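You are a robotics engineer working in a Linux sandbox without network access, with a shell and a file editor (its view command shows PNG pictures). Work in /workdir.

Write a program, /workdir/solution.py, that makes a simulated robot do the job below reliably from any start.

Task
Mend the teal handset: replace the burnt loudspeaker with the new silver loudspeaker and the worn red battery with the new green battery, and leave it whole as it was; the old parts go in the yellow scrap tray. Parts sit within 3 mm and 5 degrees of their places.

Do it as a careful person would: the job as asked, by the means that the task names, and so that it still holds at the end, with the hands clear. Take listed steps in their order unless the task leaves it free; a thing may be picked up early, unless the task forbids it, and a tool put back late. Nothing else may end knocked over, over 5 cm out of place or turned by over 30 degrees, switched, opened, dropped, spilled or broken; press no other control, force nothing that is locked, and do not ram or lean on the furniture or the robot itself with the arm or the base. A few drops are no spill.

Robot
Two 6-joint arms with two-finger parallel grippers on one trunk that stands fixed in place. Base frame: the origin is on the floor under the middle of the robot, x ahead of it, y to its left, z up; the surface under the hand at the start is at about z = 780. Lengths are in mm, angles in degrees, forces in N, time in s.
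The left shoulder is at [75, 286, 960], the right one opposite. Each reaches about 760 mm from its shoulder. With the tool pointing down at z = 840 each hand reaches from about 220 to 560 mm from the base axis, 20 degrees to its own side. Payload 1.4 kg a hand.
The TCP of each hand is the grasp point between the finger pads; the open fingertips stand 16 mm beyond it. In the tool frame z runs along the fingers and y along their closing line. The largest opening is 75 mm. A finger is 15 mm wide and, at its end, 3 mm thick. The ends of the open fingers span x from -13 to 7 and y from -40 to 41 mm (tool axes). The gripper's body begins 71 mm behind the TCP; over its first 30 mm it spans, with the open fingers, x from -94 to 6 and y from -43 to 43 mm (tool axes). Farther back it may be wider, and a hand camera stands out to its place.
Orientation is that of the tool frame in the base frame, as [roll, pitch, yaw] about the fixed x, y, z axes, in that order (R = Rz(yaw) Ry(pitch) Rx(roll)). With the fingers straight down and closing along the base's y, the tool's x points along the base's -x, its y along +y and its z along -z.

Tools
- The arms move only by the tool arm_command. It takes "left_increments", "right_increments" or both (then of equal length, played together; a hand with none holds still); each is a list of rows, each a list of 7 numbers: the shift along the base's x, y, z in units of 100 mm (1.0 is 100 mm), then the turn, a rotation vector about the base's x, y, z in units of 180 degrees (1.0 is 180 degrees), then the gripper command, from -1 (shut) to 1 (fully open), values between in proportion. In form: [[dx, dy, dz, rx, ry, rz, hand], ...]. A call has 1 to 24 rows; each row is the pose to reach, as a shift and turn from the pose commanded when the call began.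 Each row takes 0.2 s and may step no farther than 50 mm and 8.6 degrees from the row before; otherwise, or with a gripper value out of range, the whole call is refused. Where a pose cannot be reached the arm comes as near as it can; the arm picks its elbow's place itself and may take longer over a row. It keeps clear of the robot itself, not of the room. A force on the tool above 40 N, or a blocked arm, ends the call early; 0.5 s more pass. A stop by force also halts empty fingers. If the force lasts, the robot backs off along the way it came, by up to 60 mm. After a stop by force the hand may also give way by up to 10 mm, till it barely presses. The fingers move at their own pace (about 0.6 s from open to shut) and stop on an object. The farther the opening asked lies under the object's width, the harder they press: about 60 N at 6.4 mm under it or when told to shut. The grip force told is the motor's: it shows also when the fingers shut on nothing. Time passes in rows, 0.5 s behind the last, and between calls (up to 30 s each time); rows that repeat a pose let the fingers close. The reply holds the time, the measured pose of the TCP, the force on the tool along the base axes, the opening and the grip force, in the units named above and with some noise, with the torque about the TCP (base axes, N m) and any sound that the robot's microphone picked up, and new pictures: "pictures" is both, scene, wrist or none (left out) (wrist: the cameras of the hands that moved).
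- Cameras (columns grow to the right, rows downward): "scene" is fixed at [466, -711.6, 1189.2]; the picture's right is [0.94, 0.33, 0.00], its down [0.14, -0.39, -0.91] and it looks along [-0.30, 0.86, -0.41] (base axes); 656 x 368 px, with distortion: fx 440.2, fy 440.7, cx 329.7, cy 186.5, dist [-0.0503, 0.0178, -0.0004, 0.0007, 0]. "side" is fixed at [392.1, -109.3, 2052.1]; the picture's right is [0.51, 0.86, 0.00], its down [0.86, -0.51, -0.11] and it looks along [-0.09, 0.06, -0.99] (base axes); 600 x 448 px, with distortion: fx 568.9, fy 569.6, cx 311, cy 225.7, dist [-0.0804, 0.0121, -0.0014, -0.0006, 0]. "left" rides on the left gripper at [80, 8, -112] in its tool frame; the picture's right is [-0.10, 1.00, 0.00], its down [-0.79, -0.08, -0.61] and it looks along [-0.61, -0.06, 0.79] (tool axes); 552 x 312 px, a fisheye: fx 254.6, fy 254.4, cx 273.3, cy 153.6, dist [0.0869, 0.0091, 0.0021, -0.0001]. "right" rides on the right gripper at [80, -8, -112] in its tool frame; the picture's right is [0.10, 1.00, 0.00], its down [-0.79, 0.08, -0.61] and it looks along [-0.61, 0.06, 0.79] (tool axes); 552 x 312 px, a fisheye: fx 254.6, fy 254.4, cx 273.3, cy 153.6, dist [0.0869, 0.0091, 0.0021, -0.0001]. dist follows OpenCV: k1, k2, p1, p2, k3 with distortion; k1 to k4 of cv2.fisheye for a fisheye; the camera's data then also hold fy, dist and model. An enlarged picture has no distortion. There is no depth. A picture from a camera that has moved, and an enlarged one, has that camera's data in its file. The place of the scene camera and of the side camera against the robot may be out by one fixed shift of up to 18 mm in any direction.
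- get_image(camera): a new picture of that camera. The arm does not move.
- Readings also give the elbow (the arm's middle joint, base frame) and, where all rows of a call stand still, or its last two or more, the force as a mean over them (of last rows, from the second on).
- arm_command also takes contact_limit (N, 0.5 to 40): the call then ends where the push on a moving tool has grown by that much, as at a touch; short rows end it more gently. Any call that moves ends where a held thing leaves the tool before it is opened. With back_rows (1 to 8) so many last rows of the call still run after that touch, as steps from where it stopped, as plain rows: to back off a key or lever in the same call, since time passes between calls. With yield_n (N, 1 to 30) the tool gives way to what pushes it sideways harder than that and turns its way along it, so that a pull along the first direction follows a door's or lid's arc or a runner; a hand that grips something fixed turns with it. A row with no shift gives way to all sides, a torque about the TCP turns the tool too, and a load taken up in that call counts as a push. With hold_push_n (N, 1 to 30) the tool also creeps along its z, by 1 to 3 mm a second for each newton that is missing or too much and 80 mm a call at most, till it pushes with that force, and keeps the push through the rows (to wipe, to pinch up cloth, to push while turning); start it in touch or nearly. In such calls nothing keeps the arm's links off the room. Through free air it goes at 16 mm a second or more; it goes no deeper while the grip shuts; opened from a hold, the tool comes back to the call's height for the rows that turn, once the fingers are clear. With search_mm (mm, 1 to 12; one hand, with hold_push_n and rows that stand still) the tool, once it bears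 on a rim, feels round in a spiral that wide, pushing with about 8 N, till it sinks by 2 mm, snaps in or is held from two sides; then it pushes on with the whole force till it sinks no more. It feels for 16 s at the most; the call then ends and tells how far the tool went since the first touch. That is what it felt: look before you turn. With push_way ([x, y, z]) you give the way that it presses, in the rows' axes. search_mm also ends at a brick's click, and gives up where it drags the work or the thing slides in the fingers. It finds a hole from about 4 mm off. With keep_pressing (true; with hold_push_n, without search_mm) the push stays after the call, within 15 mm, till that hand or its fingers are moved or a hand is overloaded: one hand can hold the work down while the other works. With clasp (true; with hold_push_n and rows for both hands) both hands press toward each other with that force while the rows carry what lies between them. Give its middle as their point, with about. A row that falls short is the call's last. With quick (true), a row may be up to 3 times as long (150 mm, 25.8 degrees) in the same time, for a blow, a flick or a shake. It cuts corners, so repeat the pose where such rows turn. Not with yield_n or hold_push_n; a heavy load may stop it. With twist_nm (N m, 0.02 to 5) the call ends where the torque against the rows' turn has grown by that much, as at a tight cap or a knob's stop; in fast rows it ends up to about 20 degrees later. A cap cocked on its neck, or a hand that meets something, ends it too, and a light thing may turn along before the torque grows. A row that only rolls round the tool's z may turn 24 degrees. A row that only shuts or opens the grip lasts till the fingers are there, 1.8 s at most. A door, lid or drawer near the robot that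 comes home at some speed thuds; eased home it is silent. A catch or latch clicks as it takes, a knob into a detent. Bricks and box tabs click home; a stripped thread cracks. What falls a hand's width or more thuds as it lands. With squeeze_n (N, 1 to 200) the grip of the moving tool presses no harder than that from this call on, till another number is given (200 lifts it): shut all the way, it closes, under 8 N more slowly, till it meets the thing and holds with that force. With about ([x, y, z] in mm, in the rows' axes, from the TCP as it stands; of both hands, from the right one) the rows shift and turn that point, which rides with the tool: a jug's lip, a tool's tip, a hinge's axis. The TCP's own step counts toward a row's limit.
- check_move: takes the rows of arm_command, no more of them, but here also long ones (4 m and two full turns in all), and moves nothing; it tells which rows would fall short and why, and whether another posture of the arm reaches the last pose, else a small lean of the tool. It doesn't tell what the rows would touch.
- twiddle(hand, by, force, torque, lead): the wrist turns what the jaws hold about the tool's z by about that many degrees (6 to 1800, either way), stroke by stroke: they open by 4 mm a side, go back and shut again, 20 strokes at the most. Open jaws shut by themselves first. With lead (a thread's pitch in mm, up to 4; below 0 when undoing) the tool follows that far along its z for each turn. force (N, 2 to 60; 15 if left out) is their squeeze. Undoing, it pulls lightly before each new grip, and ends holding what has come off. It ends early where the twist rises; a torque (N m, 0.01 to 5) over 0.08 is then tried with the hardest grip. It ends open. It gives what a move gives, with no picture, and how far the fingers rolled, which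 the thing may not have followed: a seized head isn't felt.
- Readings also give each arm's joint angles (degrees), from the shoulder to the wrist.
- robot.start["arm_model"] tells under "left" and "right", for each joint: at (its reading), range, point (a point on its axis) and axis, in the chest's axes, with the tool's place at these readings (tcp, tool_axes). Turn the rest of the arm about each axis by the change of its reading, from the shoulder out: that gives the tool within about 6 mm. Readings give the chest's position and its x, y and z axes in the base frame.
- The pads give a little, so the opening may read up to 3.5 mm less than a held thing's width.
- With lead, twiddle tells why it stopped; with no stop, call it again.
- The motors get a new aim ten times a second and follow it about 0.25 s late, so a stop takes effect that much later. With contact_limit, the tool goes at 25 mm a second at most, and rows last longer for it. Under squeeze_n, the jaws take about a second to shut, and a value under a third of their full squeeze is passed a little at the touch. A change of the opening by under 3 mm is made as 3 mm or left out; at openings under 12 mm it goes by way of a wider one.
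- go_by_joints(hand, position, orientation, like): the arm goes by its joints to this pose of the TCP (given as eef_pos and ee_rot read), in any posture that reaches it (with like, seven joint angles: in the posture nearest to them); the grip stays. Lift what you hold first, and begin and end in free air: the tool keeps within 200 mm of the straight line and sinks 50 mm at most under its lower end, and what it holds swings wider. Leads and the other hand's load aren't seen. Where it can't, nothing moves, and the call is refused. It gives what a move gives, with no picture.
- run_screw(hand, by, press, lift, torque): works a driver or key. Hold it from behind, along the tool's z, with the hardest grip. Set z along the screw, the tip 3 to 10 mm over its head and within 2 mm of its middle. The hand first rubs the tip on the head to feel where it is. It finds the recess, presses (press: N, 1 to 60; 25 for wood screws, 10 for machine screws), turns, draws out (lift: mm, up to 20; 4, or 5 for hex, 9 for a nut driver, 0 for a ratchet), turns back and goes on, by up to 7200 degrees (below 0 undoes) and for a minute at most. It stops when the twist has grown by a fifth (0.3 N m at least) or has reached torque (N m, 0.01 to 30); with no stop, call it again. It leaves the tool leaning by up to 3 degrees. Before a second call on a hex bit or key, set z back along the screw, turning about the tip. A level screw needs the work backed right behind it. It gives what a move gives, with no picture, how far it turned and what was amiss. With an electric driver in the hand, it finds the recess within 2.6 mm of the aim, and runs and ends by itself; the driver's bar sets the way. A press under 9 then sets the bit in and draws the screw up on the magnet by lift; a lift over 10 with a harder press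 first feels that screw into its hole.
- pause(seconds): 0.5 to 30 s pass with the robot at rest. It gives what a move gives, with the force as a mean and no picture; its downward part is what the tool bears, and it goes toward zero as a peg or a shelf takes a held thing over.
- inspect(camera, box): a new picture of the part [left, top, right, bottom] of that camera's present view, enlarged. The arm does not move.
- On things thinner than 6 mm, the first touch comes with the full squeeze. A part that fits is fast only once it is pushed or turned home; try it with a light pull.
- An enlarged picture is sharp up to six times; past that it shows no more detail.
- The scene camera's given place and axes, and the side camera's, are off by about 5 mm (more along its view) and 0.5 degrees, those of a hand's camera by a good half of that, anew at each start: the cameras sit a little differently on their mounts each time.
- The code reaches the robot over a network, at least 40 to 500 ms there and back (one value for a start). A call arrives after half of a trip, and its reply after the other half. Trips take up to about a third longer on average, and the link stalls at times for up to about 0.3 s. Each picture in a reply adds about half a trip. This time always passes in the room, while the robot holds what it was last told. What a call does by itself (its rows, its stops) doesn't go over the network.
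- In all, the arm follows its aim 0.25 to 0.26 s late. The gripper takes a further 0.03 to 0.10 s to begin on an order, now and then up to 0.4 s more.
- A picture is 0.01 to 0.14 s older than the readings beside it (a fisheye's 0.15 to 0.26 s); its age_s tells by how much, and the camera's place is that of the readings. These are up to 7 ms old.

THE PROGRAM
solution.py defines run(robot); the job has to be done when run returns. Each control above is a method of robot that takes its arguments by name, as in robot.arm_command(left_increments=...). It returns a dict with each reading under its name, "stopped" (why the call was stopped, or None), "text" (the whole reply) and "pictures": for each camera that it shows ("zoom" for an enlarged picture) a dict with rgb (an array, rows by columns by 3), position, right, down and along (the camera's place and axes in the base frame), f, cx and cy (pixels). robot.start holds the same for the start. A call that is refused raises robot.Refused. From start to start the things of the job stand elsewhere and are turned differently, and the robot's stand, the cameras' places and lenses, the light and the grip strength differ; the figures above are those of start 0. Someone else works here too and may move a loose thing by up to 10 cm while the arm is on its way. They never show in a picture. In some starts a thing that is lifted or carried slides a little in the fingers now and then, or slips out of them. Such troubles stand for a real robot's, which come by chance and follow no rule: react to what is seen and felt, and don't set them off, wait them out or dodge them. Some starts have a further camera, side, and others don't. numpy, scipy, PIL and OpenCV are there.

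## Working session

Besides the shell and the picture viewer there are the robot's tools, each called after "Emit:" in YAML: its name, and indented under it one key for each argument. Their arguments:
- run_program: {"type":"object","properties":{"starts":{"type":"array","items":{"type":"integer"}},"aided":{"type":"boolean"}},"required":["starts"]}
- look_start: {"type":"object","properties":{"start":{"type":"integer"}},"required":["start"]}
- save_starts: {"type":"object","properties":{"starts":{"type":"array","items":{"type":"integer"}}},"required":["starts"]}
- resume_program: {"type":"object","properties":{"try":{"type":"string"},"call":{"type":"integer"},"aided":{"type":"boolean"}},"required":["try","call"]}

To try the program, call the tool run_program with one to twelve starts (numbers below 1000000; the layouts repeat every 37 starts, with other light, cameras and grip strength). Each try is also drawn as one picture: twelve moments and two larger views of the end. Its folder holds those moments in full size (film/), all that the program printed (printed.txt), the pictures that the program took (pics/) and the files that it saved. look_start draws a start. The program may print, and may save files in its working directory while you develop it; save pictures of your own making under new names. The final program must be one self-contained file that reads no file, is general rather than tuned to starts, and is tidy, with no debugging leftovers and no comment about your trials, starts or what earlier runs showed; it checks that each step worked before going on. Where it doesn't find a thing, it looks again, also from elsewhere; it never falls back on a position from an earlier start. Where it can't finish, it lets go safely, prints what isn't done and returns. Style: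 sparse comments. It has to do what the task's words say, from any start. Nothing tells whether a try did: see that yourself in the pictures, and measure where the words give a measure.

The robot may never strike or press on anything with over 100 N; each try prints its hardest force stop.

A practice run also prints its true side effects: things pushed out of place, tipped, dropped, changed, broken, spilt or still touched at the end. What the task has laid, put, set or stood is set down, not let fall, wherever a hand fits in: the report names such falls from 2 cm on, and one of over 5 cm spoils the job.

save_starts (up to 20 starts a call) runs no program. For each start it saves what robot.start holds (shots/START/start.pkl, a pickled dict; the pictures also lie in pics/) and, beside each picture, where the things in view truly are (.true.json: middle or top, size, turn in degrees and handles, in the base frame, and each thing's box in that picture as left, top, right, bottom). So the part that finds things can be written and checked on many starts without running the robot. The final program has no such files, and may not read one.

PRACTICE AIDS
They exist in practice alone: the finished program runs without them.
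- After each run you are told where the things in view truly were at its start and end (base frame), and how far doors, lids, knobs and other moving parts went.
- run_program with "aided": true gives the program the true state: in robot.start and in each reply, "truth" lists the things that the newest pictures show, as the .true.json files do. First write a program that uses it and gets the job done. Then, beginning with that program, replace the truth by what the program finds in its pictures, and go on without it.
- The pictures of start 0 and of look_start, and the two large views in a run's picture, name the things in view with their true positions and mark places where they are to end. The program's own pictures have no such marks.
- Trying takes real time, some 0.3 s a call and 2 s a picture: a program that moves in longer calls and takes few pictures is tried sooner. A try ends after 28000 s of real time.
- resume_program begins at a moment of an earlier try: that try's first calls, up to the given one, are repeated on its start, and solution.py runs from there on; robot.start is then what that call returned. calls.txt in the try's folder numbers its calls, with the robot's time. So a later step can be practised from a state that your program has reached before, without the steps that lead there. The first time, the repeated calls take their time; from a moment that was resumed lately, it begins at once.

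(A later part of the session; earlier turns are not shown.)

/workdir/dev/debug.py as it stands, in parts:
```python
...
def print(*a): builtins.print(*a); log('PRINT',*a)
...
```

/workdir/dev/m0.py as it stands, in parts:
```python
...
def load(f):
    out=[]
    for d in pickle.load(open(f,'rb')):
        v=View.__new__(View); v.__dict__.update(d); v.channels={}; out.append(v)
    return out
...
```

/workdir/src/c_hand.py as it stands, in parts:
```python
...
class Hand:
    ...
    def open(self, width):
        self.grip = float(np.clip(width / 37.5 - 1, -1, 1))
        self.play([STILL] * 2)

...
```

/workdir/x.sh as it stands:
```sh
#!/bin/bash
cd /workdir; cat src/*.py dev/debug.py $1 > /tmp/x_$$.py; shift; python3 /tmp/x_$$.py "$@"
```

```bash
cd /workdir && sed -n '/STEP 4/,$p' runs/037_start1/log.txt | cut -c1-230 | head -90
```

```text
STEP 4 call 22
  * park c22 cover
  * take c22 left cover 2
  * find c22 handset 
        c23 l t28 n6 [  -8.7 -195.8   -0.2] -> [505.9 110.3 101.4] F [-6.2  3.  -1.4] op 74.6
      see v8 c24 l handset 0.99 358 at [504.94 101.45  21.39] [-0.61 -0.12 -1.22] moved [-0.49 -5.15  0.55]
        c25 l t29 n3 [  0.2  -0.1 -29.6] -> [508.  109.5  70.9] F [ 4.5 -2.1  1.1] op 65.8
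      see v9 c26 l handset 0.98 345 at [505.38 107.5   21.  ] [-0.19  0.09 -1.78] moved [ 0.31  6.06 -0.33]
        c27 l t30 n3 [  0.5   5.7 -19.6] -> [506.7 115.6  50.4] F [1.3 0.  0.8] op 65.8
      see v10 c28 l handset 0.99 313 at [506.11 109.08  21.42] [-0.23  0.09 -1.53] moved [0.69 1.6  0.43]
        c29 l t32 n4 [  1.2   1.4 -10.5] -> [507.7 117.7  40.9] F [-2.9  0.4  0. ] op 65.8
      see v11 c30 l handset 0.99 293 at [505.82 109.28  20.96] [-0.16  0.11 -1.57] moved [-0.3   0.2  -0.47]
        c31 l t33 n2 [ 0.1 -0.1 -0.7] -> [508.2 117.5  39.4] F [-3.2  0.4 -0.2] op 65.8
      see v12 c32 l handset 0.99 289 at [506.07 109.13  21.31] [-0.2   0.1  -1.56] moved [ 0.25 -0.15  0.35]
        c33 l t34 n3 [0. 0. 0.] -> [509.  117.7  39.1] F [ 1.  -0.4  2.2] op 54.0
  * pull_off c33 left
  * hold_down c33 right 16
        c34 r t37 n14 [ 150.7  421.9 -105.2] -> [365.4  -6.1 113.9] F [-0.7 -2.5  0.1] op 0.0  > right hand out of reach, approached as far as the arm can: row 11 (row 11: the arm would meet the other arm; short by 29.0 mm and 3.0
        c35 r t38 n4 [ 43.4 116.  -30.7] -> [365.4  -6.1 113.9] F [-1.8 -1.1 -0.1] op 0.0  > right hand out of reach, approached as far as the arm can: row 1 (row 1: the arm would meet the other arm; short by 31.0 mm and 3.0 degre
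      see v13 c36 r handset 0.99 181 at [517.57  99.13  28.98] [ 0.47 -2.33 -2.04] moved [11.75 -9.71  7.66]
        c37 r t39 n5 [ 96.3 116.2 -61.3] -> [366.1  -4.4 114.1] F [ 0.5 -0.5  0.9] op 0.0  > right hand out of reach, approached as far as the arm can: row 1 (row 1: the arm would meet the other arm; short by 31.0 mm and 3.0 degre
        c38 r t40 n24 [102.9 116.1 -78.7] -> [366.1  -4.4 114.1] F [-0.3 -0.4 -1.6] op 0.0  > right hand out of reach, approached as far as the arm can: row 1 (row 1: the arm would meet the other arm; short by 8.0 mm and 1.0 degre
        c39 r t41 n3 [ 0.  0. -8.] -> [367.2  -4.4 106.9] F [-0.2  0.7  0.6] op 0.0
        c40 r t42 n3 [-2.4 -0.6 -5.5] -> [364.9  -5.2 101.2] F [ 1.1 -1.1  0.7] op 0.0
        c41 r t43 n3 [-2.4 -0.6 -5.5] -> [362.5  -5.2  94.1] F [ 0.1  0.3 -0.1] op 0.0
        c42 r t44 n3 [-2.4 -0.6 -5.5] -> [359.5  -5.5  89.2] F [-0.1  0.6  0.4] op 0.0
        c43 r t45 n3 [-2.4 -0.6 -5.5] -> [357.4  -5.7  83.8] F [ 0.1 -0.4  1. ] op 0.0
        c44 r t47 n3 [-2.4 -0.6 -5.5] -> [354.8  -5.   78.6] F [ 1.2 -1.2  0.7] op 0.0
        c45 r t48 n3 [-2.4 -0.6 -5.5] -> [352.3  -6.   74. ] F [0.4 0.  0.6] op 0.0
        c46 r t49 n3 [-2.4 -0.6 -5.5] -> [350.2  -6.8  67.9] F [ 0.8 -0.6  1.5] op 0.0
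        c47 r t50 n3 [-2.4 -0.6 -5.5] -> [347.7  -7.5  62.6] F [0.  0.  0.9] op 0.0
        c48 r t51 n3 [-2.4 -0.6 -5.5] -> [345.6  -7.7  57.8] F [ 0.4 -1.2  1. ] op 0.0
        c49 r t52 n3 [-2.4 -0.6 -5.5] -> [343.1  -9.2  51.5] F [ 1.1 -0.8  1. ] op 0.0
        c50 r t54 n3 [-2.4 -0.6 -5.5] -> [340.2  -9.3  45.9] F [0.8 0.3 0.8] op 0.0
        c51 l t55 n3 [0.  0.  2.5] -> [508.7 117.1  39.3] F [-4.   1.7 -3.7] op 54.0
        c52 l t56 n3 [0.  0.  2.5] -> [508.5 116.9  39.8] F [-1.9  0.8 -4.2] op 54.0
        c53 l t57 n3 [0.  0.  2.5] -> [508.7 117.1  40.3] F [-3.7  1.5 -8.3] op 54.0
        c54 l t58 n3 [0.  0.  2.5] -> [508.8 116.6  41.5] F [  1.2   0.2 -11. ] op 54.0
        c55 l t59 n3 [0.  0.  2.5] -> [509.  117.4  42.1] F [ -3.    1.5 -13.7] op 54.0
        c56 l t60 n3 [0.  0.  2.5] -> [507.4 115.9  43. ] F [ -3.8   1.8 -15.2] op 54.0
        c57 l t62 n3 [0.  0.  2.5] -> [506.5 115.1  43.8] F [  0.8  -0.8 -15.4] op 54.0
        c58 l t63 n3 [0.  0.  2.5] -> [506.4 114.6  45.9] F [ -0.9   0.9 -15.3] op 54.0
        c59 l t64 n3 [0.  0.  2.5] -> [505.9 115.6  47.2] F [  4.3  -0.9 -15.8] op 54.0
        c60 l t65 n3 [0.  0.  2.5] -> [507.1 115.6  51.9] F [ -1.7   0.4 -16.4] op 54.0
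PRINT Trying again: the cover did not come off.
  * let_go c60
        c61 l t67 n6 [ -0.  -0. -25.] -> [508.3 116.6  44.6] F [ 3.3 -1.8 10.3] op 54.0  > heard: pop
        c62 r t70 n14 [22.5  5.3 68.6] -> [362.4  -6.2 113.4] F [ 0.2  1.7 -0.9] op 0.0
        c63 l t71 n2 [0. 0. 0.] -> [507.7 117.2  38.2] F [-2.6  1.3  0.1] op 66.0
        c64 l t72 n2 [-0.6  0.6 38.9] -> [508.8 118.8  78.4] F [ 5.8 -2.7  0.3] op 66.0
        c65 l t73 n1 [0.  0.  5.1] -> [509.1 118.9  83.3] F [ 1.6 -1.1  0.7] op 66.0
  * park c65 cover
  * take c65 left cover 2
  * find c65 handset 
        c66 r t76 n10 [-104.1 -306.7   74.8] -> [ 257.9 -311.9  187. ] F [1.5 0.3 0.6] op 0.0
        c67 l t77 n2 [-0.2 -6.9 15.4] -> [506.8 112.7  95.1] F [-1.4 -0.3 -0.6] op 74.9
        c68 l t78 n1 [ 0.6 -0.3  1.2] -> [509.3 111.8  99.1] F [-1.4  0.2 -0.3] op 74.9
      see v14 c69 l handset 0.70 250 at [505.6  105.86  25.94] [ 0.03  4.08 -1.83] moved [-0.39 -3.3   4.62]
      see v16 c71 l handset 0.71 251 at [505.66 105.88  25.94] [ 0.05  4.12 -1.79] moved [-1.3  -1.2   4.62]
        c74 l t81 n7 [ 31.7 -46.   -1. ] -> [540.8  65.9  97.4] F [-7.2  3.  -1.1] op 74.9
      see v17 c75 l handset 0.07 28 at [550.24  84.57  32.81] [ 0.41 -1.27 -3.59] moved [ 5.29 20.49 11.49]
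      see v19 c77 l handset 0.67 209 at [503.87 107.89  27.08] [ 2.21  5.27 -1.89] moved [-2.24 21.6   5.76]
        c78 l t84 n7 [-32.1 142.8   0.6] -> [507.8 206.3  96.8] F [ 5.9 -2.3  0.5] op 74.9
      see v20 c79 l handset 0.22 90 at [503.94 201.15  20.74] [ 0.01  2.56 -2.24] moved [ -1.77 -11.96  -0.58]
      see v22 c81 l handset 0.36 112 at [503.26 132.97  26.38] [ 1.17  1.35 -2.19] moved [-0.69 -6.11  5.06]
        c82 l t87 n7 [  -5.5 -201.8    0.4] -> [501.9   3.9 100.2] F [-4.7  3.6 -0.7] op 74.9
      see v23 c83 l handset 0.18 65 at [510.89  16.4   12.82] [ 3.16  3.06 -0.8 ] moved [ 4.54 11.48 -8.5 ]
      see v25 c85 l handset 0.10 44 at [520.4   81.14  29.63] [  1.44   0.96 -54.16] moved [-15.16  10.51   8.31]
        c86 l t90 n7 [-98.   99.3  -0.5] -> [404.7 105.8  98. ] F [ 3.7 -3.3  0. ] op 74.9
      see v26 c87 l handset 0.09 39 at [394.72 102.57   3.12] [-1.13  0.15 -4.58] moved [ -7.14  -6.68 -18.2 ]
      see v28 c89 l handset 0.69 218 at [504.75 103.45  26.23] [ 0.63  3.96 -2.58] moved [-1.7   1.12  4.91]
        c90 l t93 n8 [195.1  12.6  -3.3] -> [599.7 120.3  95.1] F [-8.9  2.2 -0.6] op 74.9
      see v29 c91 l handset 0.15 53 at [622.69  88.85  10.58] [-0.44  0.53 -1.8 ] moved [ 13.19 -19.85 -10.74]
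      see v31 c93 l handset 0.75 218 at [505.03 108.42  23.95] [ 1.89  4.98 -1.27] moved [-0.93 16.33  2.63]
        c94 l t95 n9 [-87.4  -4.3 -21.7] -> [553.5 118.3  79.2] F [ 3.3 -0.9 -2.1] op 66.0  > left hand out of reach, approached as far as the arm can: row 4 (row 4: the arm can't take that pose from this posture; short by 4.0 mm 
      see v32 c95 l handset 0.77 230 at [486.31 112.73  10.29] [ 2.37  7.93 -1.85] moved [-17.54   3.43 -15.36]
PRINT Trying again: the handset is not where it was.
  * let_go c95
  * park c95 cover
  * take c95 left cover 20
  * find c95 handset 
        c96 l t98 n4 [-47.6  -7.9  19.7] -> [510.3 107.4 103. ] F [ 1.7 -0.3 -0.8] op 74.9
        c97 l t99 n1 [-4.4  3.  -4.1] -> [506.5 110.  101.3] F [-5.2  1.8 -0.6] op 74.9
      see v33 c98 l handset 0.70 251 at [508.12 104.07  29.39] [ 0.09  3.6  -2.06] moved [ 2.7  -4.1   5.83]
      see v35 c100 l handset 0.70 249 at [504.9  104.74  26.36] [ 0.21  4.11 -2.07] moved [-0.46 -4.11  2.31]
        c103 l t102 n7 [ 31.6 -39.2  -2.2] -> [539.6  73.5  98.8] F [-1.4  1.3 -1.8] op 74.9
      see v36 c104 l handset 0.10 36 at [547.23  93.99  43.33] [ 0.44 -1.08 -5.02] moved [ 5.06 24.85 19.29]
      see v38 c106 l handset 0.60 201 at [506.85 108.37  23.15] [-1.    7.17 -3.11] moved [ 1.69 15.23 -0.89]
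        c107 l t105 n7 [-32.7 136.9   0.2] -> [506.5 209.9  98.4] F [ 4.8 -1.5  0. ] op 74.9
      see v39 c108 l handset 0.19 77 at [503.99 204.96  26.72] [ 0.18  1.72 -1.93] moved [ 0.93 -8.14  2.68]
```

```bash
cd /workdir && cut -c1-260 runs/037_start2/log.txt | head -90
```

```text
STEP 0 call 0
  * calibrate c0 right
  * find c0 handset 
        c1 l t3 n12 [  0.1 234.3 -31.7] -> [258.8 319.6 186. ] F [ 2.5 -1.2  1. ] op 74.9
        c2 r t7 n15 [ 197.2  438.  -115.7] -> [450.  -33.9 102.9] F [-5.2 -2.6 -1.2] op 74.9
      see v0 c3 r handset 0.57 242 at [458.41 -15.24  23.26] [-1.28 -0.04 -2.07] moved [ 6.09 14.89  2.43]
      see v2 c5 r handset 1.00 417 at [458.68  -3.44  23.4 ] [-1.04 -0.16 -2.4 ] moved [-1.24  0.76  2.57]
        c6 r t8 n1 [ 7.3 23.  -0.7] -> [456.2 -11.  101.3] F [-6.1 -4.  -1.4] op 74.9
      see v3 c7 r handset 1.00 376 at [457.18  -0.2   23.46] [-0.58 -0.   -2.15] moved [-1.63  3.17  0.12]
    correct right bend [-0.02 -0.58  0.  ] offset [ 0.   -0.   -2.94]
        c8 r t9 n2 [ -2.8 -39.1 -27.3] -> [453.2 -49.6  72.5] F [ 5.7  4.5 -0.2] op 74.9
        c9 r t10 n2 [0. 0. 0.] -> [453.5 -49.5  72.7] F [0.5 1.  0.2] op 24.2
      tips v4 1.00 [ 3.66  2.12 -3.52]
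STEP 1 call 10
  * find c10 green battery 
        c11 r t12 n1 [-0.4  0.3 12. ] -> [453.7 -49.1  84.2] F [-0.5 -1.1 -0.2] op 74.9
        c12 r t14 n6 [  70.4 -196.6   15.4] -> [ 523.9 -245.5   99.5] F [-0.8  0.  -0.1] op 74.9
      see v5 c13 r green_battery 0.99 152 at [ 520.46 -243.     19.75] [-0.76  0.73 18.05] moved [ 1.29  1.96 13.82]
STEP 2 call 13
  * calibrate c13 left
  * find c13 handset 
        c14 r t16 n9 [-261.8  -72.    85.3] -> [ 263.4 -317.5  185.3] F [0.8 0.7 0. ] op 74.9
        c15 l t19 n11 [ 196.8 -315.1  -84.8] -> [459.2   4.7 104. ] F [-4.6  3.4 -1.1] op 74.9
        c16 l t20 n1 [-1.   0.  -0.9] -> [456.9   5.7 101. ] F [-4.8  2.3 -1.1] op 74.9
      see v6 c17 l handset 0.52 184 at [463.57  -4.25  23.64] [-3.82 -3.93  0.68] moved [ 6.6  -6.09  2.81]
      see v8 c19 l handset 0.96 370 at [463.77 -22.28  24.54] [-3.7  -3.87  0.66] moved [ 0.68 -9.41  3.7 ]
        c20 l t21 n1 [  7.5 -21.4  -0.5] -> [463.1 -14.7  96.7] F [ 3.6 -2.4 -0.4] op 74.9
        c21 l t22 n1 [ 0.3 -0.5  1.3] -> [463.2 -16.3  99.4] F [-0.4  0.5 -1.8] op 74.9
      see v9 c22 l handset 0.97 338 at [465.41 -24.34  26.31] [-3.92 -4.04  0.68] moved [ 1.73 -2.19  1.52]
    correct left bend [4.55 4.03 1.65] offset [ 8.95 10.83 -3.08]
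        c23 l t23 n1 [ -5.5 -19.2 -24.3] -> [458.  -35.7  77.1] F [ 5.1 -4.9 -0.7] op 74.9
        c24 l t25 n2 [0. 0. 0.] -> [457.8 -35.2  75.7] F [-2.3  1.3 -1.4] op 24.2
      tips v10 1.00 [-2.01 -0.95  1.66]
STEP 3 call 25
  * find c25 scrap tray 
        c26 l t26 n1 [-0.4  0.4 16. ] -> [457.4 -34.8  90.8] F [-0.7  1.5 -1.4] op 74.9
        c27 l t28 n5 [  2.7 169.   14.8] -> [459.4 134.  108.5] F [ 5.5 -2.2 -1.6] op 74.9
      see v11 c28 l scrap_tray 0.12 13 at [443.49 151.31  38.32] [0.4  0.44 0.24] moved [-13.35  10.27  19.32]
      see v13 c30 l scrap_tray 0.45 57 at [443.18 193.05  -4.86] [  0.47   0.04 -89.89] moved [  5.58  10.55 -23.86]
      see v14 c31 l scrap_tray 0.07 6 at [623.25  51.59  10.66] [-0.13  0.49 40.8 ] moved [  4.1  -24.12  -8.34]
        c32 l t29 n2 [-5.  47.  -0.6] -> [454.7 180.4 106. ] F [ 2.4 -0.6 -0.7] op 74.9
      see v15 c33 l scrap_tray 0.60 75 at [450.98 199.49  15.17] [ 2.03  0.01 -0.87] moved [-0.04 14.35 -3.83]
      see v17 c35 l scrap_tray 0.90 113 at [450.91 202.86  16.06] [ 0.88 -0.63 -1.07] moved [-0.11 -0.28 -2.94]
STEP 4 call 35
  * park c35 cover
  * take c35 left cover 0
  * find c35 handset 
        c36 l t32 n6 [   4.9 -198.     1.4] -> [462.8 -18.3 109.7] F [-4.2  4.4 -1.1] op 74.9
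      see v18 c37 l handset 0.98 377 at [461.04  -6.01  28.43] [-0.94 -0.75 -1.32] moved [ 4.13 -7.94  7.6 ]
        c38 l t33 n2 [  2.5   2.  -23.1] -> [466.3 -18.8  85.7] F [-4.6  4.5 -0.2] op 66.0
      see v19 c39 l handset 0.96 367 at [461.36  -4.72  26.24] [-0.88 -0.54 -1.13] moved [ 0.27  1.34 -2.18]
        c40 l t34 n3 [ -0.3   2.1 -21.4] -> [461.1 -12.9  63. ] F [ 3.5 -4.3  0.4] op 66.0
      see v20 c41 l handset 0.95 332 at [454.17   2.93  17.46] [ 0.27  0.98 -0.99] moved [-7.43  7.64 -8.59]
        c42 l t36 n2 [-5.3  6.4 -8.7] -> [455.   -6.7  54.4] F [ 4.9 -3.6 -0.9] op 66.0
      see v21 c43 l handset 0.97 299 at [454.44   3.27  18.03] [-0.11  0.62 -0.85] moved [0.26 0.34 0.57]
        c44 l t37 n2 [1.  0.3 0.8] -> [456.5  -6.2  54.5] F [ 3.4 -2.6 -0.3] op 66.0
      see v22 c45 l handset 0.98 296 at [454.31   3.59  18.08] [-0.1   0.71 -0.89] moved [-0.13  0.32  0.05]
        c46 l t38 n4 [  0.2   0.  -10.6] -> [457.4  -6.   44.4] F [ 2.7 -2.7  0.3] op 66.0
      see v23 c47 l handset 0.98 280 at [454.36   3.48  18.25] [-0.11  0.71 -0.89] moved [ 0.04 -0.11  0.17]
        c48 l t40 n3 [0. 0. 0.] -> [457.7  -6.4  45.4] F [-0.5 -0.4  0.5] op 54.0
  * pull_off c48 left
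  * hold_down c48 right 16
        c49 r t42 n10 [ 100.8  317.1 -101.6] -> [343.8 -65.2 101.3] F [ 1.4  0.4 -1.3] op 0.0  > right hand out of reach, approached as far as the arm can: row 9 (row 9: the arm would meet the other arm; short by 6.0 mm and 1.0 degrees)  > the right forearm le
PRINT Trying again: the right hand was stopped on its way.
  * let_go c49
        c50 l t43 n2 [0. 0. 0.] -> [457.1  -6.1  44.8] F [ 1.4 -2.4  1. ] op 66.0
        c51 l t44 n2 [-0.4  0.4 46.8] -> [472.8 -19.   97.5] F [-6.5  4.6 -1.5] op 66.0
  * park c51 cover
  * take c51 left cover 0
  * find c51 handset 
        c52 r t47 n8 [ -81.6 -252.6   84.1] -> [ 262.9 -315.8  186.5] F [ 0.   0.6 -2.4] op 0.0  > the left forearm leant on something, up to 8 N
        c53 l t48 n1 [-15.9   2.3   9.9] -> [451.  -11.4 101.7] F [ 0.3 -0.6 -0.2] op 74.9
        c54 l t48 n1 [ 5.9 -5.3  5.7] -> [463.4 -22.5 107.4] F [-5.7  5.1 -3.2] op 74.9
      see v24 c55 l handset 0.95 352 at [458.88  -4.01  20.21] [-0.58  0.27 -1.31] moved [ 4.62 -7.42  2.  ]
        c56 l t50 n2 [ -1.3   8.6 -30.5] -> [468.4 -20.   76.8] F [-4.   3.6 -2.2] op 66.0
      see v25 c57 l handset 0.94 338 at [455.27  -0.13  20.61] [ 0.42  1.12 -1.02] moved [-3.7   3.79  0.42]
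        c58 l t51 n2 [-9.1  9.1  0.3] -> [467.4 -18.9  74.5] F [ 1.8 -1.9 -2.8] op 66.0
      see v26 c59 l handset 0.92 323 at [452.08   1.92  21.37] [ 0.78  1.77 -1.12] moved [-3.24  1.99  0.68]
        c60 l t52 n2 [-10.7   9.7   3.2] -> [460.4 -12.6  75. ] F [ 0.2  0.1 -2.5] op 66.0
      see v27 c61 l handset 0.97 380 at [450.09   3.41  17.01] [ 0.93  2.   -1.11] moved [-1.88  1.4  -4.44]
        c62 l t53 n2 [-5.5  4.7 -1.7] -> [459.4 -11.   73.9] F [ 0.  -0.6 -2.4] op 66.0  > left hand out of reach, approached as far as the arm can: row 1 (row 1: joint 4 at its end (1 is at the shoulder); short by 6.0 mm and 2.0 degrees)
      see v28 c63 l handset 0.97 362 at [452.72   1.5   20.13] [ 0.35  1.44 -1.05] moved [ 2.55 -1.81  3.25]
        c64 l t54 n3 [ -2.8   1.9 -16.3] -> [435.7   9.3  59.6] F [ 3.2 -3.1 -1.6] op 66.0
      see v29 c65 l handset 0.99 275 at [450.87   3.46  17.45] [ 0.12  1.32 -0.95] moved [-1.81  1.9  -2.74]
PRINT Trying again: the fingers did not get round the handset.
  * let_go c65
        c66 l t55 n2 [ 0.  -0.  29.8] -> [454.3  -6.6  80.4] F [-7.2  6.8 -3.6] op 66.0  > left hand out of reach, approached as far as the arm can: row 2 (row 2: joint 4 at its end (1 is at the shoulder); short by 8.0 mm and 0.0 degrees)
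  * park c66 cover
  * take c66 left cover 0
  * find c66 handset 
```

View /workdir/runs/037_start2/film.png

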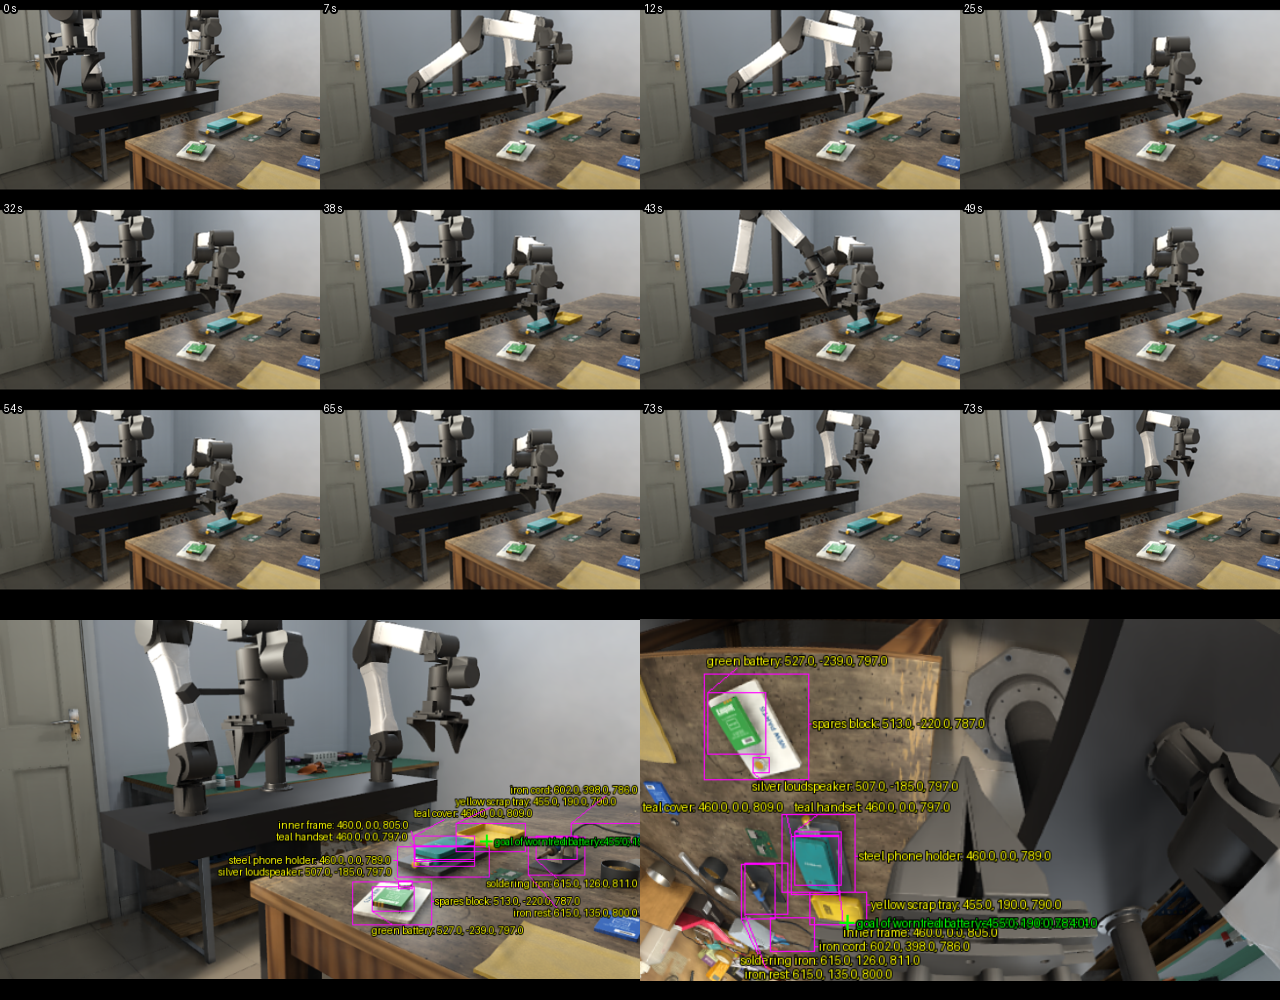

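```bash
cd /workdir && ls runs/037_start2 | grep -v jpg; sed -n 45,53p runs/037_start2/calls.txt | cut -c1-400; grep -n "c49 \|c52 " runs/037_start2/log.txt; for s in 3 4 5 6; do echo == $s; sed -n '/hold_down/,/lay/p' runs/037_start$s/log.txt | grep -v see | cut -c1-250 | grep "out of\|leant\|pop\|hold_down"; done
```

```text
calls.txt
film
film.png
log.txt
pics
printed.txt
shots.pkl
solution.py
states.pkl
45 36.8 s inspect
46 38.2 s arm_command
47 38.2 s inspect
48 39.7 s arm_command
49 42.1 s arm_command
50 43.3 s arm_command
51 44.2 s arm_command
52 46.9 s arm_command
53 47.8 s arm_command
63:        c49 r t42 n10 [ 100.8  317.1 -101.6] -> [343.8 -65.2 101.3] F [ 1.4  0.4 -1.3] op 0.0  > right hand out of reach, approached as far as the arm can: row 9 (row 9: the arm would meet the other arm; short by 6.0 mm and 1.0 degrees)  > the right forearm leant on something, up to 14 N  > stopped in row 10 (right hand): the arm was blocked (forearm on the other arm); the commanded pose is now the measured one
71:        c52 r t47 n8 [ -81.6 -252.6   84.1] -> [ 262.9 -315.8  186.5] F [ 0.   0.6 -2.4] op 0.0  > the left forearm leant on something, up to 8 N
== 3
  * hold_down c31 right 16
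        c42 l t46 n3 [0.  0.  2.5] -> [405.7 -47.8  49.7] F [-1.1  1.3  0.4] op 53.8  > heard: pop
        c46 r t52 n9 [ -66.4 -275.8  105.4] -> [ 256.7 -320.7  186. ] F [-0.3  1.6 -1.1] op 0.0  > the right forearm leant on something, up to 7 N
  * hold_down c95 right 16
        c106 l t111 n3 [0.  0.  2.5] -> [407.2 -46.6  52.6] F [-2.4  2.3 -0.3] op 48.5  > heard: pop
== 4
  * hold_down c35 right 16
        c47 l t58 n3 [0.  0.  2.5] -> [361.8 -41.9  50.1] F [ 1.  -0.9 -0.8] op 54.0  > heard: pop
  * hold_down c93 right 16
        c106 l t134 n3 [0.  0.  2.5] -> [362.  -42.1  51.3] F [ 0.7 -1.  -1.3] op 48.6  > heard: pop
== 5
  * hold_down c35 right 16
        c48 l t53 n3 [0.  0.  2.5] -> [414.8  17.5  51.1] F [ 2.2 -1.7  0. ] op 54.1  > heard: pop
  * hold_down c91 right 16
        c103 l t118 n3 [0.  0.  2.5] -> [414.9  18.1  49.3] F [ 2.2 -1.   0.1] op 48.7  > heard: pop
== 6
  * hold_down c37 right 16
        c52 l t71 n3 [0.  0.  2.5] -> [418.7  10.7  56.8] F [ 2.3 -1.7 -1.8] op 54.0  > heard: pop
  * hold_down c105 right 16
        c118 l t163 n3 [0.  0.  2.5] -> [419.2   9.2  56.2] F [ 4.8 -4.  -0.1] op 48.5  > heard: pop
```

```bash
cd /workdir && cat > /tmp/k1.py <<'E'
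import pickle
s=pickle.load(open('/workdir/shots/2/start.pkl','rb'))
for k,v in s['arm_model']['left'].items(): print(k,np.array(v))
print(s['left_joint angles'],s['chest position'],s['left_eef_pos'],s['left_elbow'])
for k,v in s['arm_model']['right'].items(): print(k,np.array(v))
E
./x.sh /tmp/k1.py | grep -v PRINT; cat dev/kin.py; sed -n 90,140p runs/037_start2/log.txt | cut -c1-250
```

```text
at [41.15 11.15  0.   88.3  80.06 89.71 41.01]
range [[-148.  173.]
 [ -88.  118.]
 [   0.    0.]
 [   2.  175.]
 [ -88.   88.]
 [   2.  178.]
 [-118.  118.]]
 [ -88.  118.]
 [   0.    0.]
 [   2.  175.]
 [ -88.   88.]
 [   2.  178.]
 [-118.  118.]]
point [[ 60.  300.  -40.9]
 [ 75.  286.8   0. ]
 [ 75.  286.8   0. ]
 [113.5 253.2 259. ]
 [302.9  87.7 278. ]
 [333.1  61.3 204.3]
 [303.5  87.  168.7]]
 [ 75.  286.8   0. ]
 [ 75.  286.8   0. ]
 [113.5 253.2 259. ]
 [302.9  87.7 278. ]
 [333.1  61.3 204.3]
 [303.5  87.  168.7]]
axis [[ 0.    0.   -1.  ]
 [ 0.66  0.75  0.  ]
 [ 0.    0.    0.  ]
 [ 0.66  0.75  0.  ]
 [ 0.66  0.75  0.  ]
 [ 0.75 -0.66  0.01]
 [-0.    0.01  1.  ]]
 [ 0.66  0.75  0.  ]
 [ 0.    0.    0.  ]
 [ 0.66  0.75  0.  ]
 [ 0.66  0.75  0.  ]
 [ 0.75 -0.66  0.01]
 [-0.    0.01  1.  ]]
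slides [False False False False False False False]
tcp [259.9  85.8  37.6]
tool_axes [[-1.    0.   -0.  ]
 [ 0.    1.   -0.01]
 [ 0.   -0.01 -1.  ]]
 [ 0.    1.   -0.01]
 [ 0.   -0.01 -1.  ]]
[41.2, 11.1, 0.0, 88.3, 80.1, 89.7, 41.0] [-0.1, -0.2, 960.0] [259.9, 85.7, 997.7] [113.9, 252.9, 1219.1]
at [-35.64   4.29   0.    96.34  79.09  90.49 -35.47]
range [[-148.  173.]
 [ -88.  118.]
 [   0.    0.]
 [   2.  175.]
 [ -88.   88.]
 [   2.  178.]
 [-118.  118.]]
 [ -88.  118.]
 [   0.    0.]
 [   2.  175.]
 [ -88.   88.]
 [   2.  178.]
 [-118.  118.]]
point [[  60.  -300.   -40.9]
 [  76.3 -311.6    0. ]
 [  76.3 -311.6    0. ]
 [  92.3 -323.1  263.3]
 [ 297.  -469.9  277. ]
 [ 329.4 -493.2  203.2]
 [ 297.2 -470.5  167.7]]
 [  76.3 -311.6    0. ]
 [  76.3 -311.6    0. ]
 [  92.3 -323.1  263.3]
 [ 297.  -469.9  277. ]
 [ 329.4 -493.2  203.2]
 [ 297.2 -470.5  167.7]]
axis [[ 0.    0.    1.  ]
 [ 0.58  0.81  0.  ]
 [ 0.    0.    0.  ]
 [ 0.58  0.81  0.  ]
 [ 0.58  0.81  0.  ]
 [-0.81  0.58 -0.  ]
 [-0.   -0.01 -1.  ]]
 [ 0.58  0.81  0.  ]
 [ 0.    0.    0.  ]
 [ 0.58  0.81  0.  ]
 [ 0.58  0.81  0.  ]
 [-0.81  0.58 -0.  ]
 [-0.   -0.01 -1.  ]]
slides [False False False False False False False]
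tcp [ 253.1 -471.6   36.8]
tool_axes [[-1.    0.    0.  ]
 [ 0.    1.   -0.01]
 [-0.   -0.01 -1.  ]]
 [ 0.    1.   -0.01]
 [-0.   -0.01 -1.  ]]
import pickle, numpy as np
from scipy.spatial.transform import Rotation as Ro
from scipy.optimize import least_squares
np.set_printoptions(precision=1, suppress=True, linewidth=170)
d=pickle.load(open('/workdir/shots/0/start.pkl','rb'))
DOWN=np.diag([-1.,1,-1])
J=[0,1,3,4,5,6]
def fk(side,q):
    m=d['arm_model'][side]; p=np.array(m['tcp']); R=np.array(m['tool_axes']).T
    for k,j in reversed(list(enumerate(J))):
        a=np.array(m['axis'][j]); Q=Ro.from_rotvec(a/np.linalg.norm(a)*np.radians(q[k]-m['at'][j])).as_matrix()
        p=Q@(p-m['point'][j])+m['point'][j]; R=Q@R
    return p+[0,0,960],R
def ik(side,p,R,q0=None):
    m=d['arm_model'][side]; rg=np.array(m['range'])[J]
    def f(q):
        a,b=fk(side,q); return np.r_[a-p,3*np.degrees(Ro.from_matrix(b@R.T).as_rotvec())]
    s=least_squares(f,q0 if q0 is not None else [30,45,60,70,90,0],bounds=(rg[:,0],rg[:,1]))
    return s.x,np.linalg.norm(s.fun)
def pose(yaw,lean=0): return Ro.from_euler('z',yaw,degrees=True).as_matrix()@DOWN@Ro.from_euler('y',lean,degrees=True).as_matrix()
if __name__=='__main__':
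    for side,yaw in (('right',90),('left',-90)):
        for z in (820,850,880):
            print(side,z)
            for y in (100,50,0,-50):
                print('  y',y,end=': ')
                for x in (360,410,460,510):
                    q,e=ik(side,np.array([x,y,z]),pose(yaw)); print('%d: e%.0f q2=%.0f q4=%.0f q6=%.0f'%(x,e,q[2],q[3],q[5]),end=' | ')
                print()
  * find c66 handset 
        c67 l t57 n1 [ 0.   0.  10.8] -> [449.4  -1.8  83.6] F [ 1.  -1.  -2.2] op 74.9  > left hand out of reach, approached as far as the arm can: row 1 (row 1: joint 4 at its end (1 is at the shoulder); short by 6.0 mm and 0.0 degrees)
        c68 l t58 n1 [  3.8 -14.9  23.8] -> [449.2 -13.2 111.4] F [ 2.3 -3.3 -1.4] op 74.9
        c69 l t58 n1 [ 4.  -3.5 -4. ] -> [447.8 -11.6 107.7] F [ 1.  -0.3 -0.9] op 74.9
      see v30 c70 l handset 0.98 359 at [450.91   2.68  18.69] [ 0.44  1.38 -1.3 ] moved [ 0.02 -0.78  1.24]
        c71 l t59 n2 [  7.4   3.4 -32.6] -> [448.5  -3.4  74.7] F [-0.8  0.1 -1.4] op 66.0
      see v31 c72 l handset 0.99 353 at [453.02   3.61  18.  ] [ 0.32  1.22 -0.96] moved [ 2.1   0.98 -0.65]
        c73 l t60 n2 [ 8.6 -3.7 -0.2] -> [453.7  -4.8  74.8] F [ 3.5 -2.7  0.5] op 66.0
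      see v32 c74 l handset 0.98 369 at [453.99   3.16  19.21] [ 0.31  1.06 -0.86] moved [ 0.95 -0.42  1.24]
        c75 l t62 n3 [  2.2  -1.4 -17.9] -> [445.    3.3  59.5] F [-5.5  3.4 -0.3] op 66.0
      see v33 c76 l handset 0.99 280 at [454.47   2.15  18.5 ] [-0.16  0.64 -0.88] moved [ 0.51 -1.01 -0.69]
PRINT Trying again: the fingers did not get round the handset.
  * let_go c76
        c77 l t63 n2 [-0.   0.  30.7] -> [476.6 -25.4  90.7] F [-6.4  4.6 -2.9] op 66.0
  * park c77 cover
  * take c77 left cover 0
  * find c77 handset 
        c78 l t65 n1 [-19.5   7.3  16.7] -> [461.4 -20.9 102.1] F [ 2.6 -2.2 -2.5] op 74.9
        c79 l t66 n1 [-4.3  2.8  5.3] -> [453.5 -14.6 108.2] F [ 2.8 -2.1 -2.6] op 74.9
      see v34 c80 l handset 0.96 352 at [449.39   5.58  19.38] [ 0.78  1.84 -1.13] moved [-5.15  3.35  0.83]
        c81 l t66 n2 [  0.6   9.  -32.5] -> [453.4  -5.9  75. ] F [-1.3  0.2 -2.4] op 66.0
      see v35 c82 l handset 0.98 380 at [452.23   3.6   18.5 ] [ 0.41  1.56 -0.95] moved [ 2.91 -1.94 -0.76]
        c83 l t68 n3 [  2.4  -1.3 -19.4] -> [437.3   9.4  56.8] F [ 2.5 -2.2 -1.3] op 66.0
      see v36 c84 l handset 0.99 272 at [452.17   3.85  17.77] [ 0.07  1.2  -0.88] moved [-0.05  0.25 -0.74]
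PRINT Trying again: the fingers did not get round the handset.
PRINT Stopped, as it failed 4 times. Not done: take the cover off; scrap the red battery; take the inner frame off; scrap the burnt loudspeaker; fit the silver loudspeaker; fit the inner frame; fit the green battery; fit the cover.
  * let_go c84
        c85 l t69 n2 [ 0.   0.  32.6] -> [458.5  -8.7  79.1] F [-1.3 -1.  -4.5] op 66.0  > left hand out of reach, approached as far as the arm can: row 2 (row 2: joint 4 at its end (1 is at the shoulder); short by 8.0 mm and 0.0 degrees)
        c86 l t70 n1 [ 0.   0.  12.3] -> [457.3  -7.9  83.9] F [ 2.1 -2.  -2.1] op 66.0  > left hand out of reach, approached as far as the arm can: row 1 (row 1: joint 4 at its end (1 is at the shoulder); short by 7.0 mm and 0.0 degrees)
        c87 l t72 n11 [-193.3  308.7  107.7] -> [232.2 330.  200.3] F [1.8 0.1 1.4] op 66.0
        c88 l t74 n2 [ 31.8 -29.2  -8.7] -> [262.5 301.5 190.3] F [-0.2  0.4  0.3] op 66.0
real time 68.82431888580322 calls 88 pictures 37
```

View /workdir/runs/037_start1/film.png

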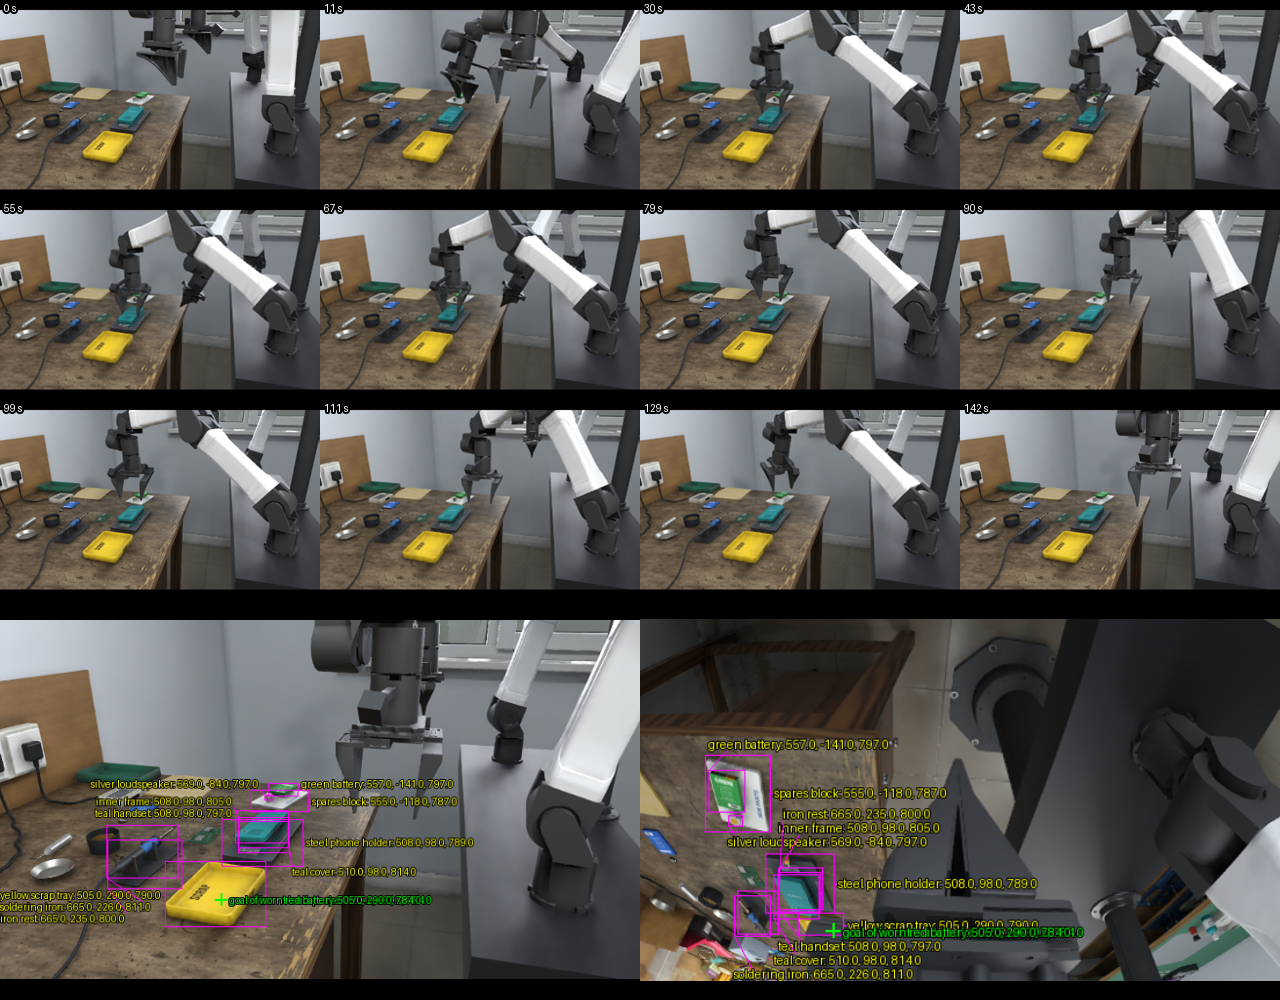

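```bash
cd /workdir && cat > solution.py <<'E'
import numpy as np
np.set_printoptions(precision=1, suppress=True, linewidth=200)
def run(robot):
    def go(d,n=2):
        r=robot.arm_command(left_increments=[[*(np.array(d)*(k+1)/n/100),0,0,0,1] for k in range(n)])
        print(d,np.array(r['left_eef_pos'])-[0,0,780],np.array(r['left_ee_rot']),np.array(r['left_joint angles']),np.array(r['left_wrist_force']),[l for l in r['text'].split('\n') if 'reach' in l or 'leant' in l])
        return r
    r=go([0,0,0])
    r=go([0,0,0],5)
    go([0,0,40]);go([0,0,0],5);go([0,0,-20]);go([0,0,0],5);go([0,0,20]);go([-10,10,0]);go([-10,10,0]);go([10,-10,0]);go([10,-10,0]);go([10,-10,0]);go([10,-10,0]);go([0,0,-20]);r=go([0,0,20])
    print(r['text'])
E
```

```text
(no output)
```

Emit:
resume_program:
  try: "037_start2"
  call: 47

```text
start 2: the program ran to its end; ended at 55 s after 15 calls; force stops 1, the hardest at 40 N; side effects: none; picture: runs/038_start2/film.png
truly, at the start (base frame, mm): silver loudspeaker middle [507.0, -185.0, 797.0], turned -70.0 degrees; green battery middle [527.0, -239.0, 797.0], turned -70.0 degrees; teal handset middle [460.0, 0.0, 797.0], turned -90.0 degrees; inner frame middle [460.0, 0.0, 805.0], turned -90.0 degrees; teal cover middle [460.0, 0.0, 809.0], turned -90.0 degrees; yellow scrap tray top [455.0, 190.0, 784.0], turned -90.0 degrees; yellow scrap tray middle [455.0, 190.0, 790.0], turned -90.0 degrees; steel phone holder middle [460.0, 0.0, 789.0], turned -90.0 degrees; speaker board middle [575.0, 0.0, 781.0], turned -90.0 degrees; soldering iron middle [615.0, 126.0, 811.0], turned 0.0 degrees; iron rest middle [615.0, 135.0, 800.0], turned -90.0 degrees; spares block middle [513.0, -220.0, 787.0],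 turned -70.0 degrees
truly, at the end (base frame, mm): silver loudspeaker middle [507.0, -185.0, 797.0], turned -70.0 degrees; green battery middle [527.0, -239.0, 797.0], turned -70.0 degrees; teal handset middle [460.0, 0.0, 797.0], turned -90.0 degrees; inner frame middle [460.0, 0.0, 805.0], turned -90.0 degrees; teal cover middle [460.0, 0.0, 809.0], turned -90.0 degrees; yellow scrap tray top [455.0, 190.0, 784.0], turned -90.0 degrees; steel phone holder middle [460.0, 0.0, 789.0], turned -90.0 degrees; speaker board middle [575.0, 0.0, 781.0], turned -90.0 degrees; soldering iron middle [615.0, 126.0, 811.0], turned 0.0 degrees; iron rest middle [615.0, 135.0, 800.0], turned -90.0 degrees; yellow scrap tray middle [455.0, 190.0, 790.0], turned -90.0 degrees; spares block middle [513.0, -220.0, 787.0], turned -70.0 degrees; brass wool middle [725.0, 100.0, 794.0]; brass wool pot middle [725.0, 100.0, 795.0], turned -90.0 degrees; new speaker middle [775.0, -15.0, 782.0], turned -90.0 degrees; spare battery middle [772.0, -75.0, 782.0], turned 94.0 degrees
] [-5.1  4.4 -1.2] []
[0, 0, 0] [463.1 -11.1  86. ] [175.1   5.2  90.6] [ 41.1  64.3   0.   31.8  76.8  89.4 -48. ] [-4.1  3.5 -0.7] []
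[0, 0, -20] [457.6  -6.7  65.9] [176.5   4.   90.8] [ 41.1  63.4   0.   38.   73.2  89.4 -47.9] [ 3.4 -3.2 -0.5] []
[0, 0, 0] [456.8  -5.7  64.6] [176.7   3.8  90.8] [ 41.1  63.4   0.   38.3  73.3  89.4 -47.9] [ 4.6 -2.6  0.6] []
[0, 0, 20] [463.5 -11.5  84.3] [175.2   5.2  90.6] [ 41.1  64.5   0.   31.7  76.7  89.4 -48. ] [-4.6  3.  -1. ] []
[-10, 10, 0] [446.8   3.6  83.2] [176.9   3.6  90.9] [ 41.1  58.    0.   44.4  72.8  89.4 -47.9] [ 5.5 -4.3  1.1] []
[-10, 10, 0] [438.2  12.2  85.7] [176.5   4.1  91. ] [ 41.   52.5   0.   54.2  68.   89.4 -47.9] [ 3.  -3.9 -0.4] []
[10, -10, 0] [449.1   2.3  86.5] [176.2   4.3  90.8] [ 41.   57.2   0.   45.2  71.8  89.4 -47.9] [-5.2  4.7 -0.4] []
[10, -10, 0] [464.3 -12.4  86.8] [174.9   5.5  90.6] [ 41.2  64.4   0.   31.3  76.9  89.4 -48. ] [-4.7  3.2 -1.5] []
[10, -10, 0] [499.7 -43.4  94.3] [167.2  12.1  89.4] [ 41.2  69.7   0.   20.1  72.6  89.4 -48. ] [-7.3  5.9  3.3] ['left hand out of reach, approached as far as the arm can: row 2 (row 2: joint 4 at its end (1 is at the shoulder); short by 8.0 mm and 0.0 degrees)']
[10, -10, 0] [490.7 -31.4  66.2] [169.3   7.7  90.9] [ 41.5  69.3   0.   27.   70.6  91.7 -47.1] [-25.5  22.2 -12.2] ['left hand out of reach, approached as far as the arm can: row 1 (row 1: joint 4 at its end (1 is at the shoulder); short by 6.0 mm and 0.0 degrees)']
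[0, 0, -20] [489.7 -30.   49.8] [169.5   7.6  90.9] [ 41.4  67.7   0.   33.8  65.6  91.6 -47.2] [ 5.7 -6.2  0.2] []
[0, 0, 20] [492.2 -33.3  73.8] [168.3   8.6  90.7] [ 41.5  67.5   0.   29.1  69.1  91.6 -47.2] [-2.8  3.1 -1. ] []
t: 55.0
left_eef_pos: [492.2, -33.3, 853.8]
left_ee_rot: [168.3, 8.6, 90.7]
left_wrist_force: [-2.8, 3.1, -1.0]
left_wrist_torque: [0.02, -0.05, -0.03]
left_opening: 74.9
left_finger_force: 0.1
left_joint angles: [41.5, 67.5, 0.0, 29.1, 69.1, 91.6, -47.2]
left_elbow: [258.0, 124.7, 1061.0]
right_eef_pos: [263.2, -317.7, 965.3]
right_ee_rot: [-179.8, -0.4, -89.6]
right_wrist_force: [-1.1, -0.3, -0.2]
right_wrist_torque: [-0.01, -0.01, 0.02]
right_opening: 74.9
right_finger_force: 0.1
right_joint angles: [7.8, -15.0, 0.0, 121.0, 73.9, 90.5, -82.7]
right_elbow: [11.9, -305.9, 1215.0]
left joints allow a turn about the tool's z of: [70.0, 0.0]
chest position: [-0.1, -0.2, 960.0]
chest axes: [[1.0, 0.0, 0.0], [0.0, 1.0, 0.0], [0.0, 0.0, 1.0]]
stops so far: 1, the hardest at 40 N
```

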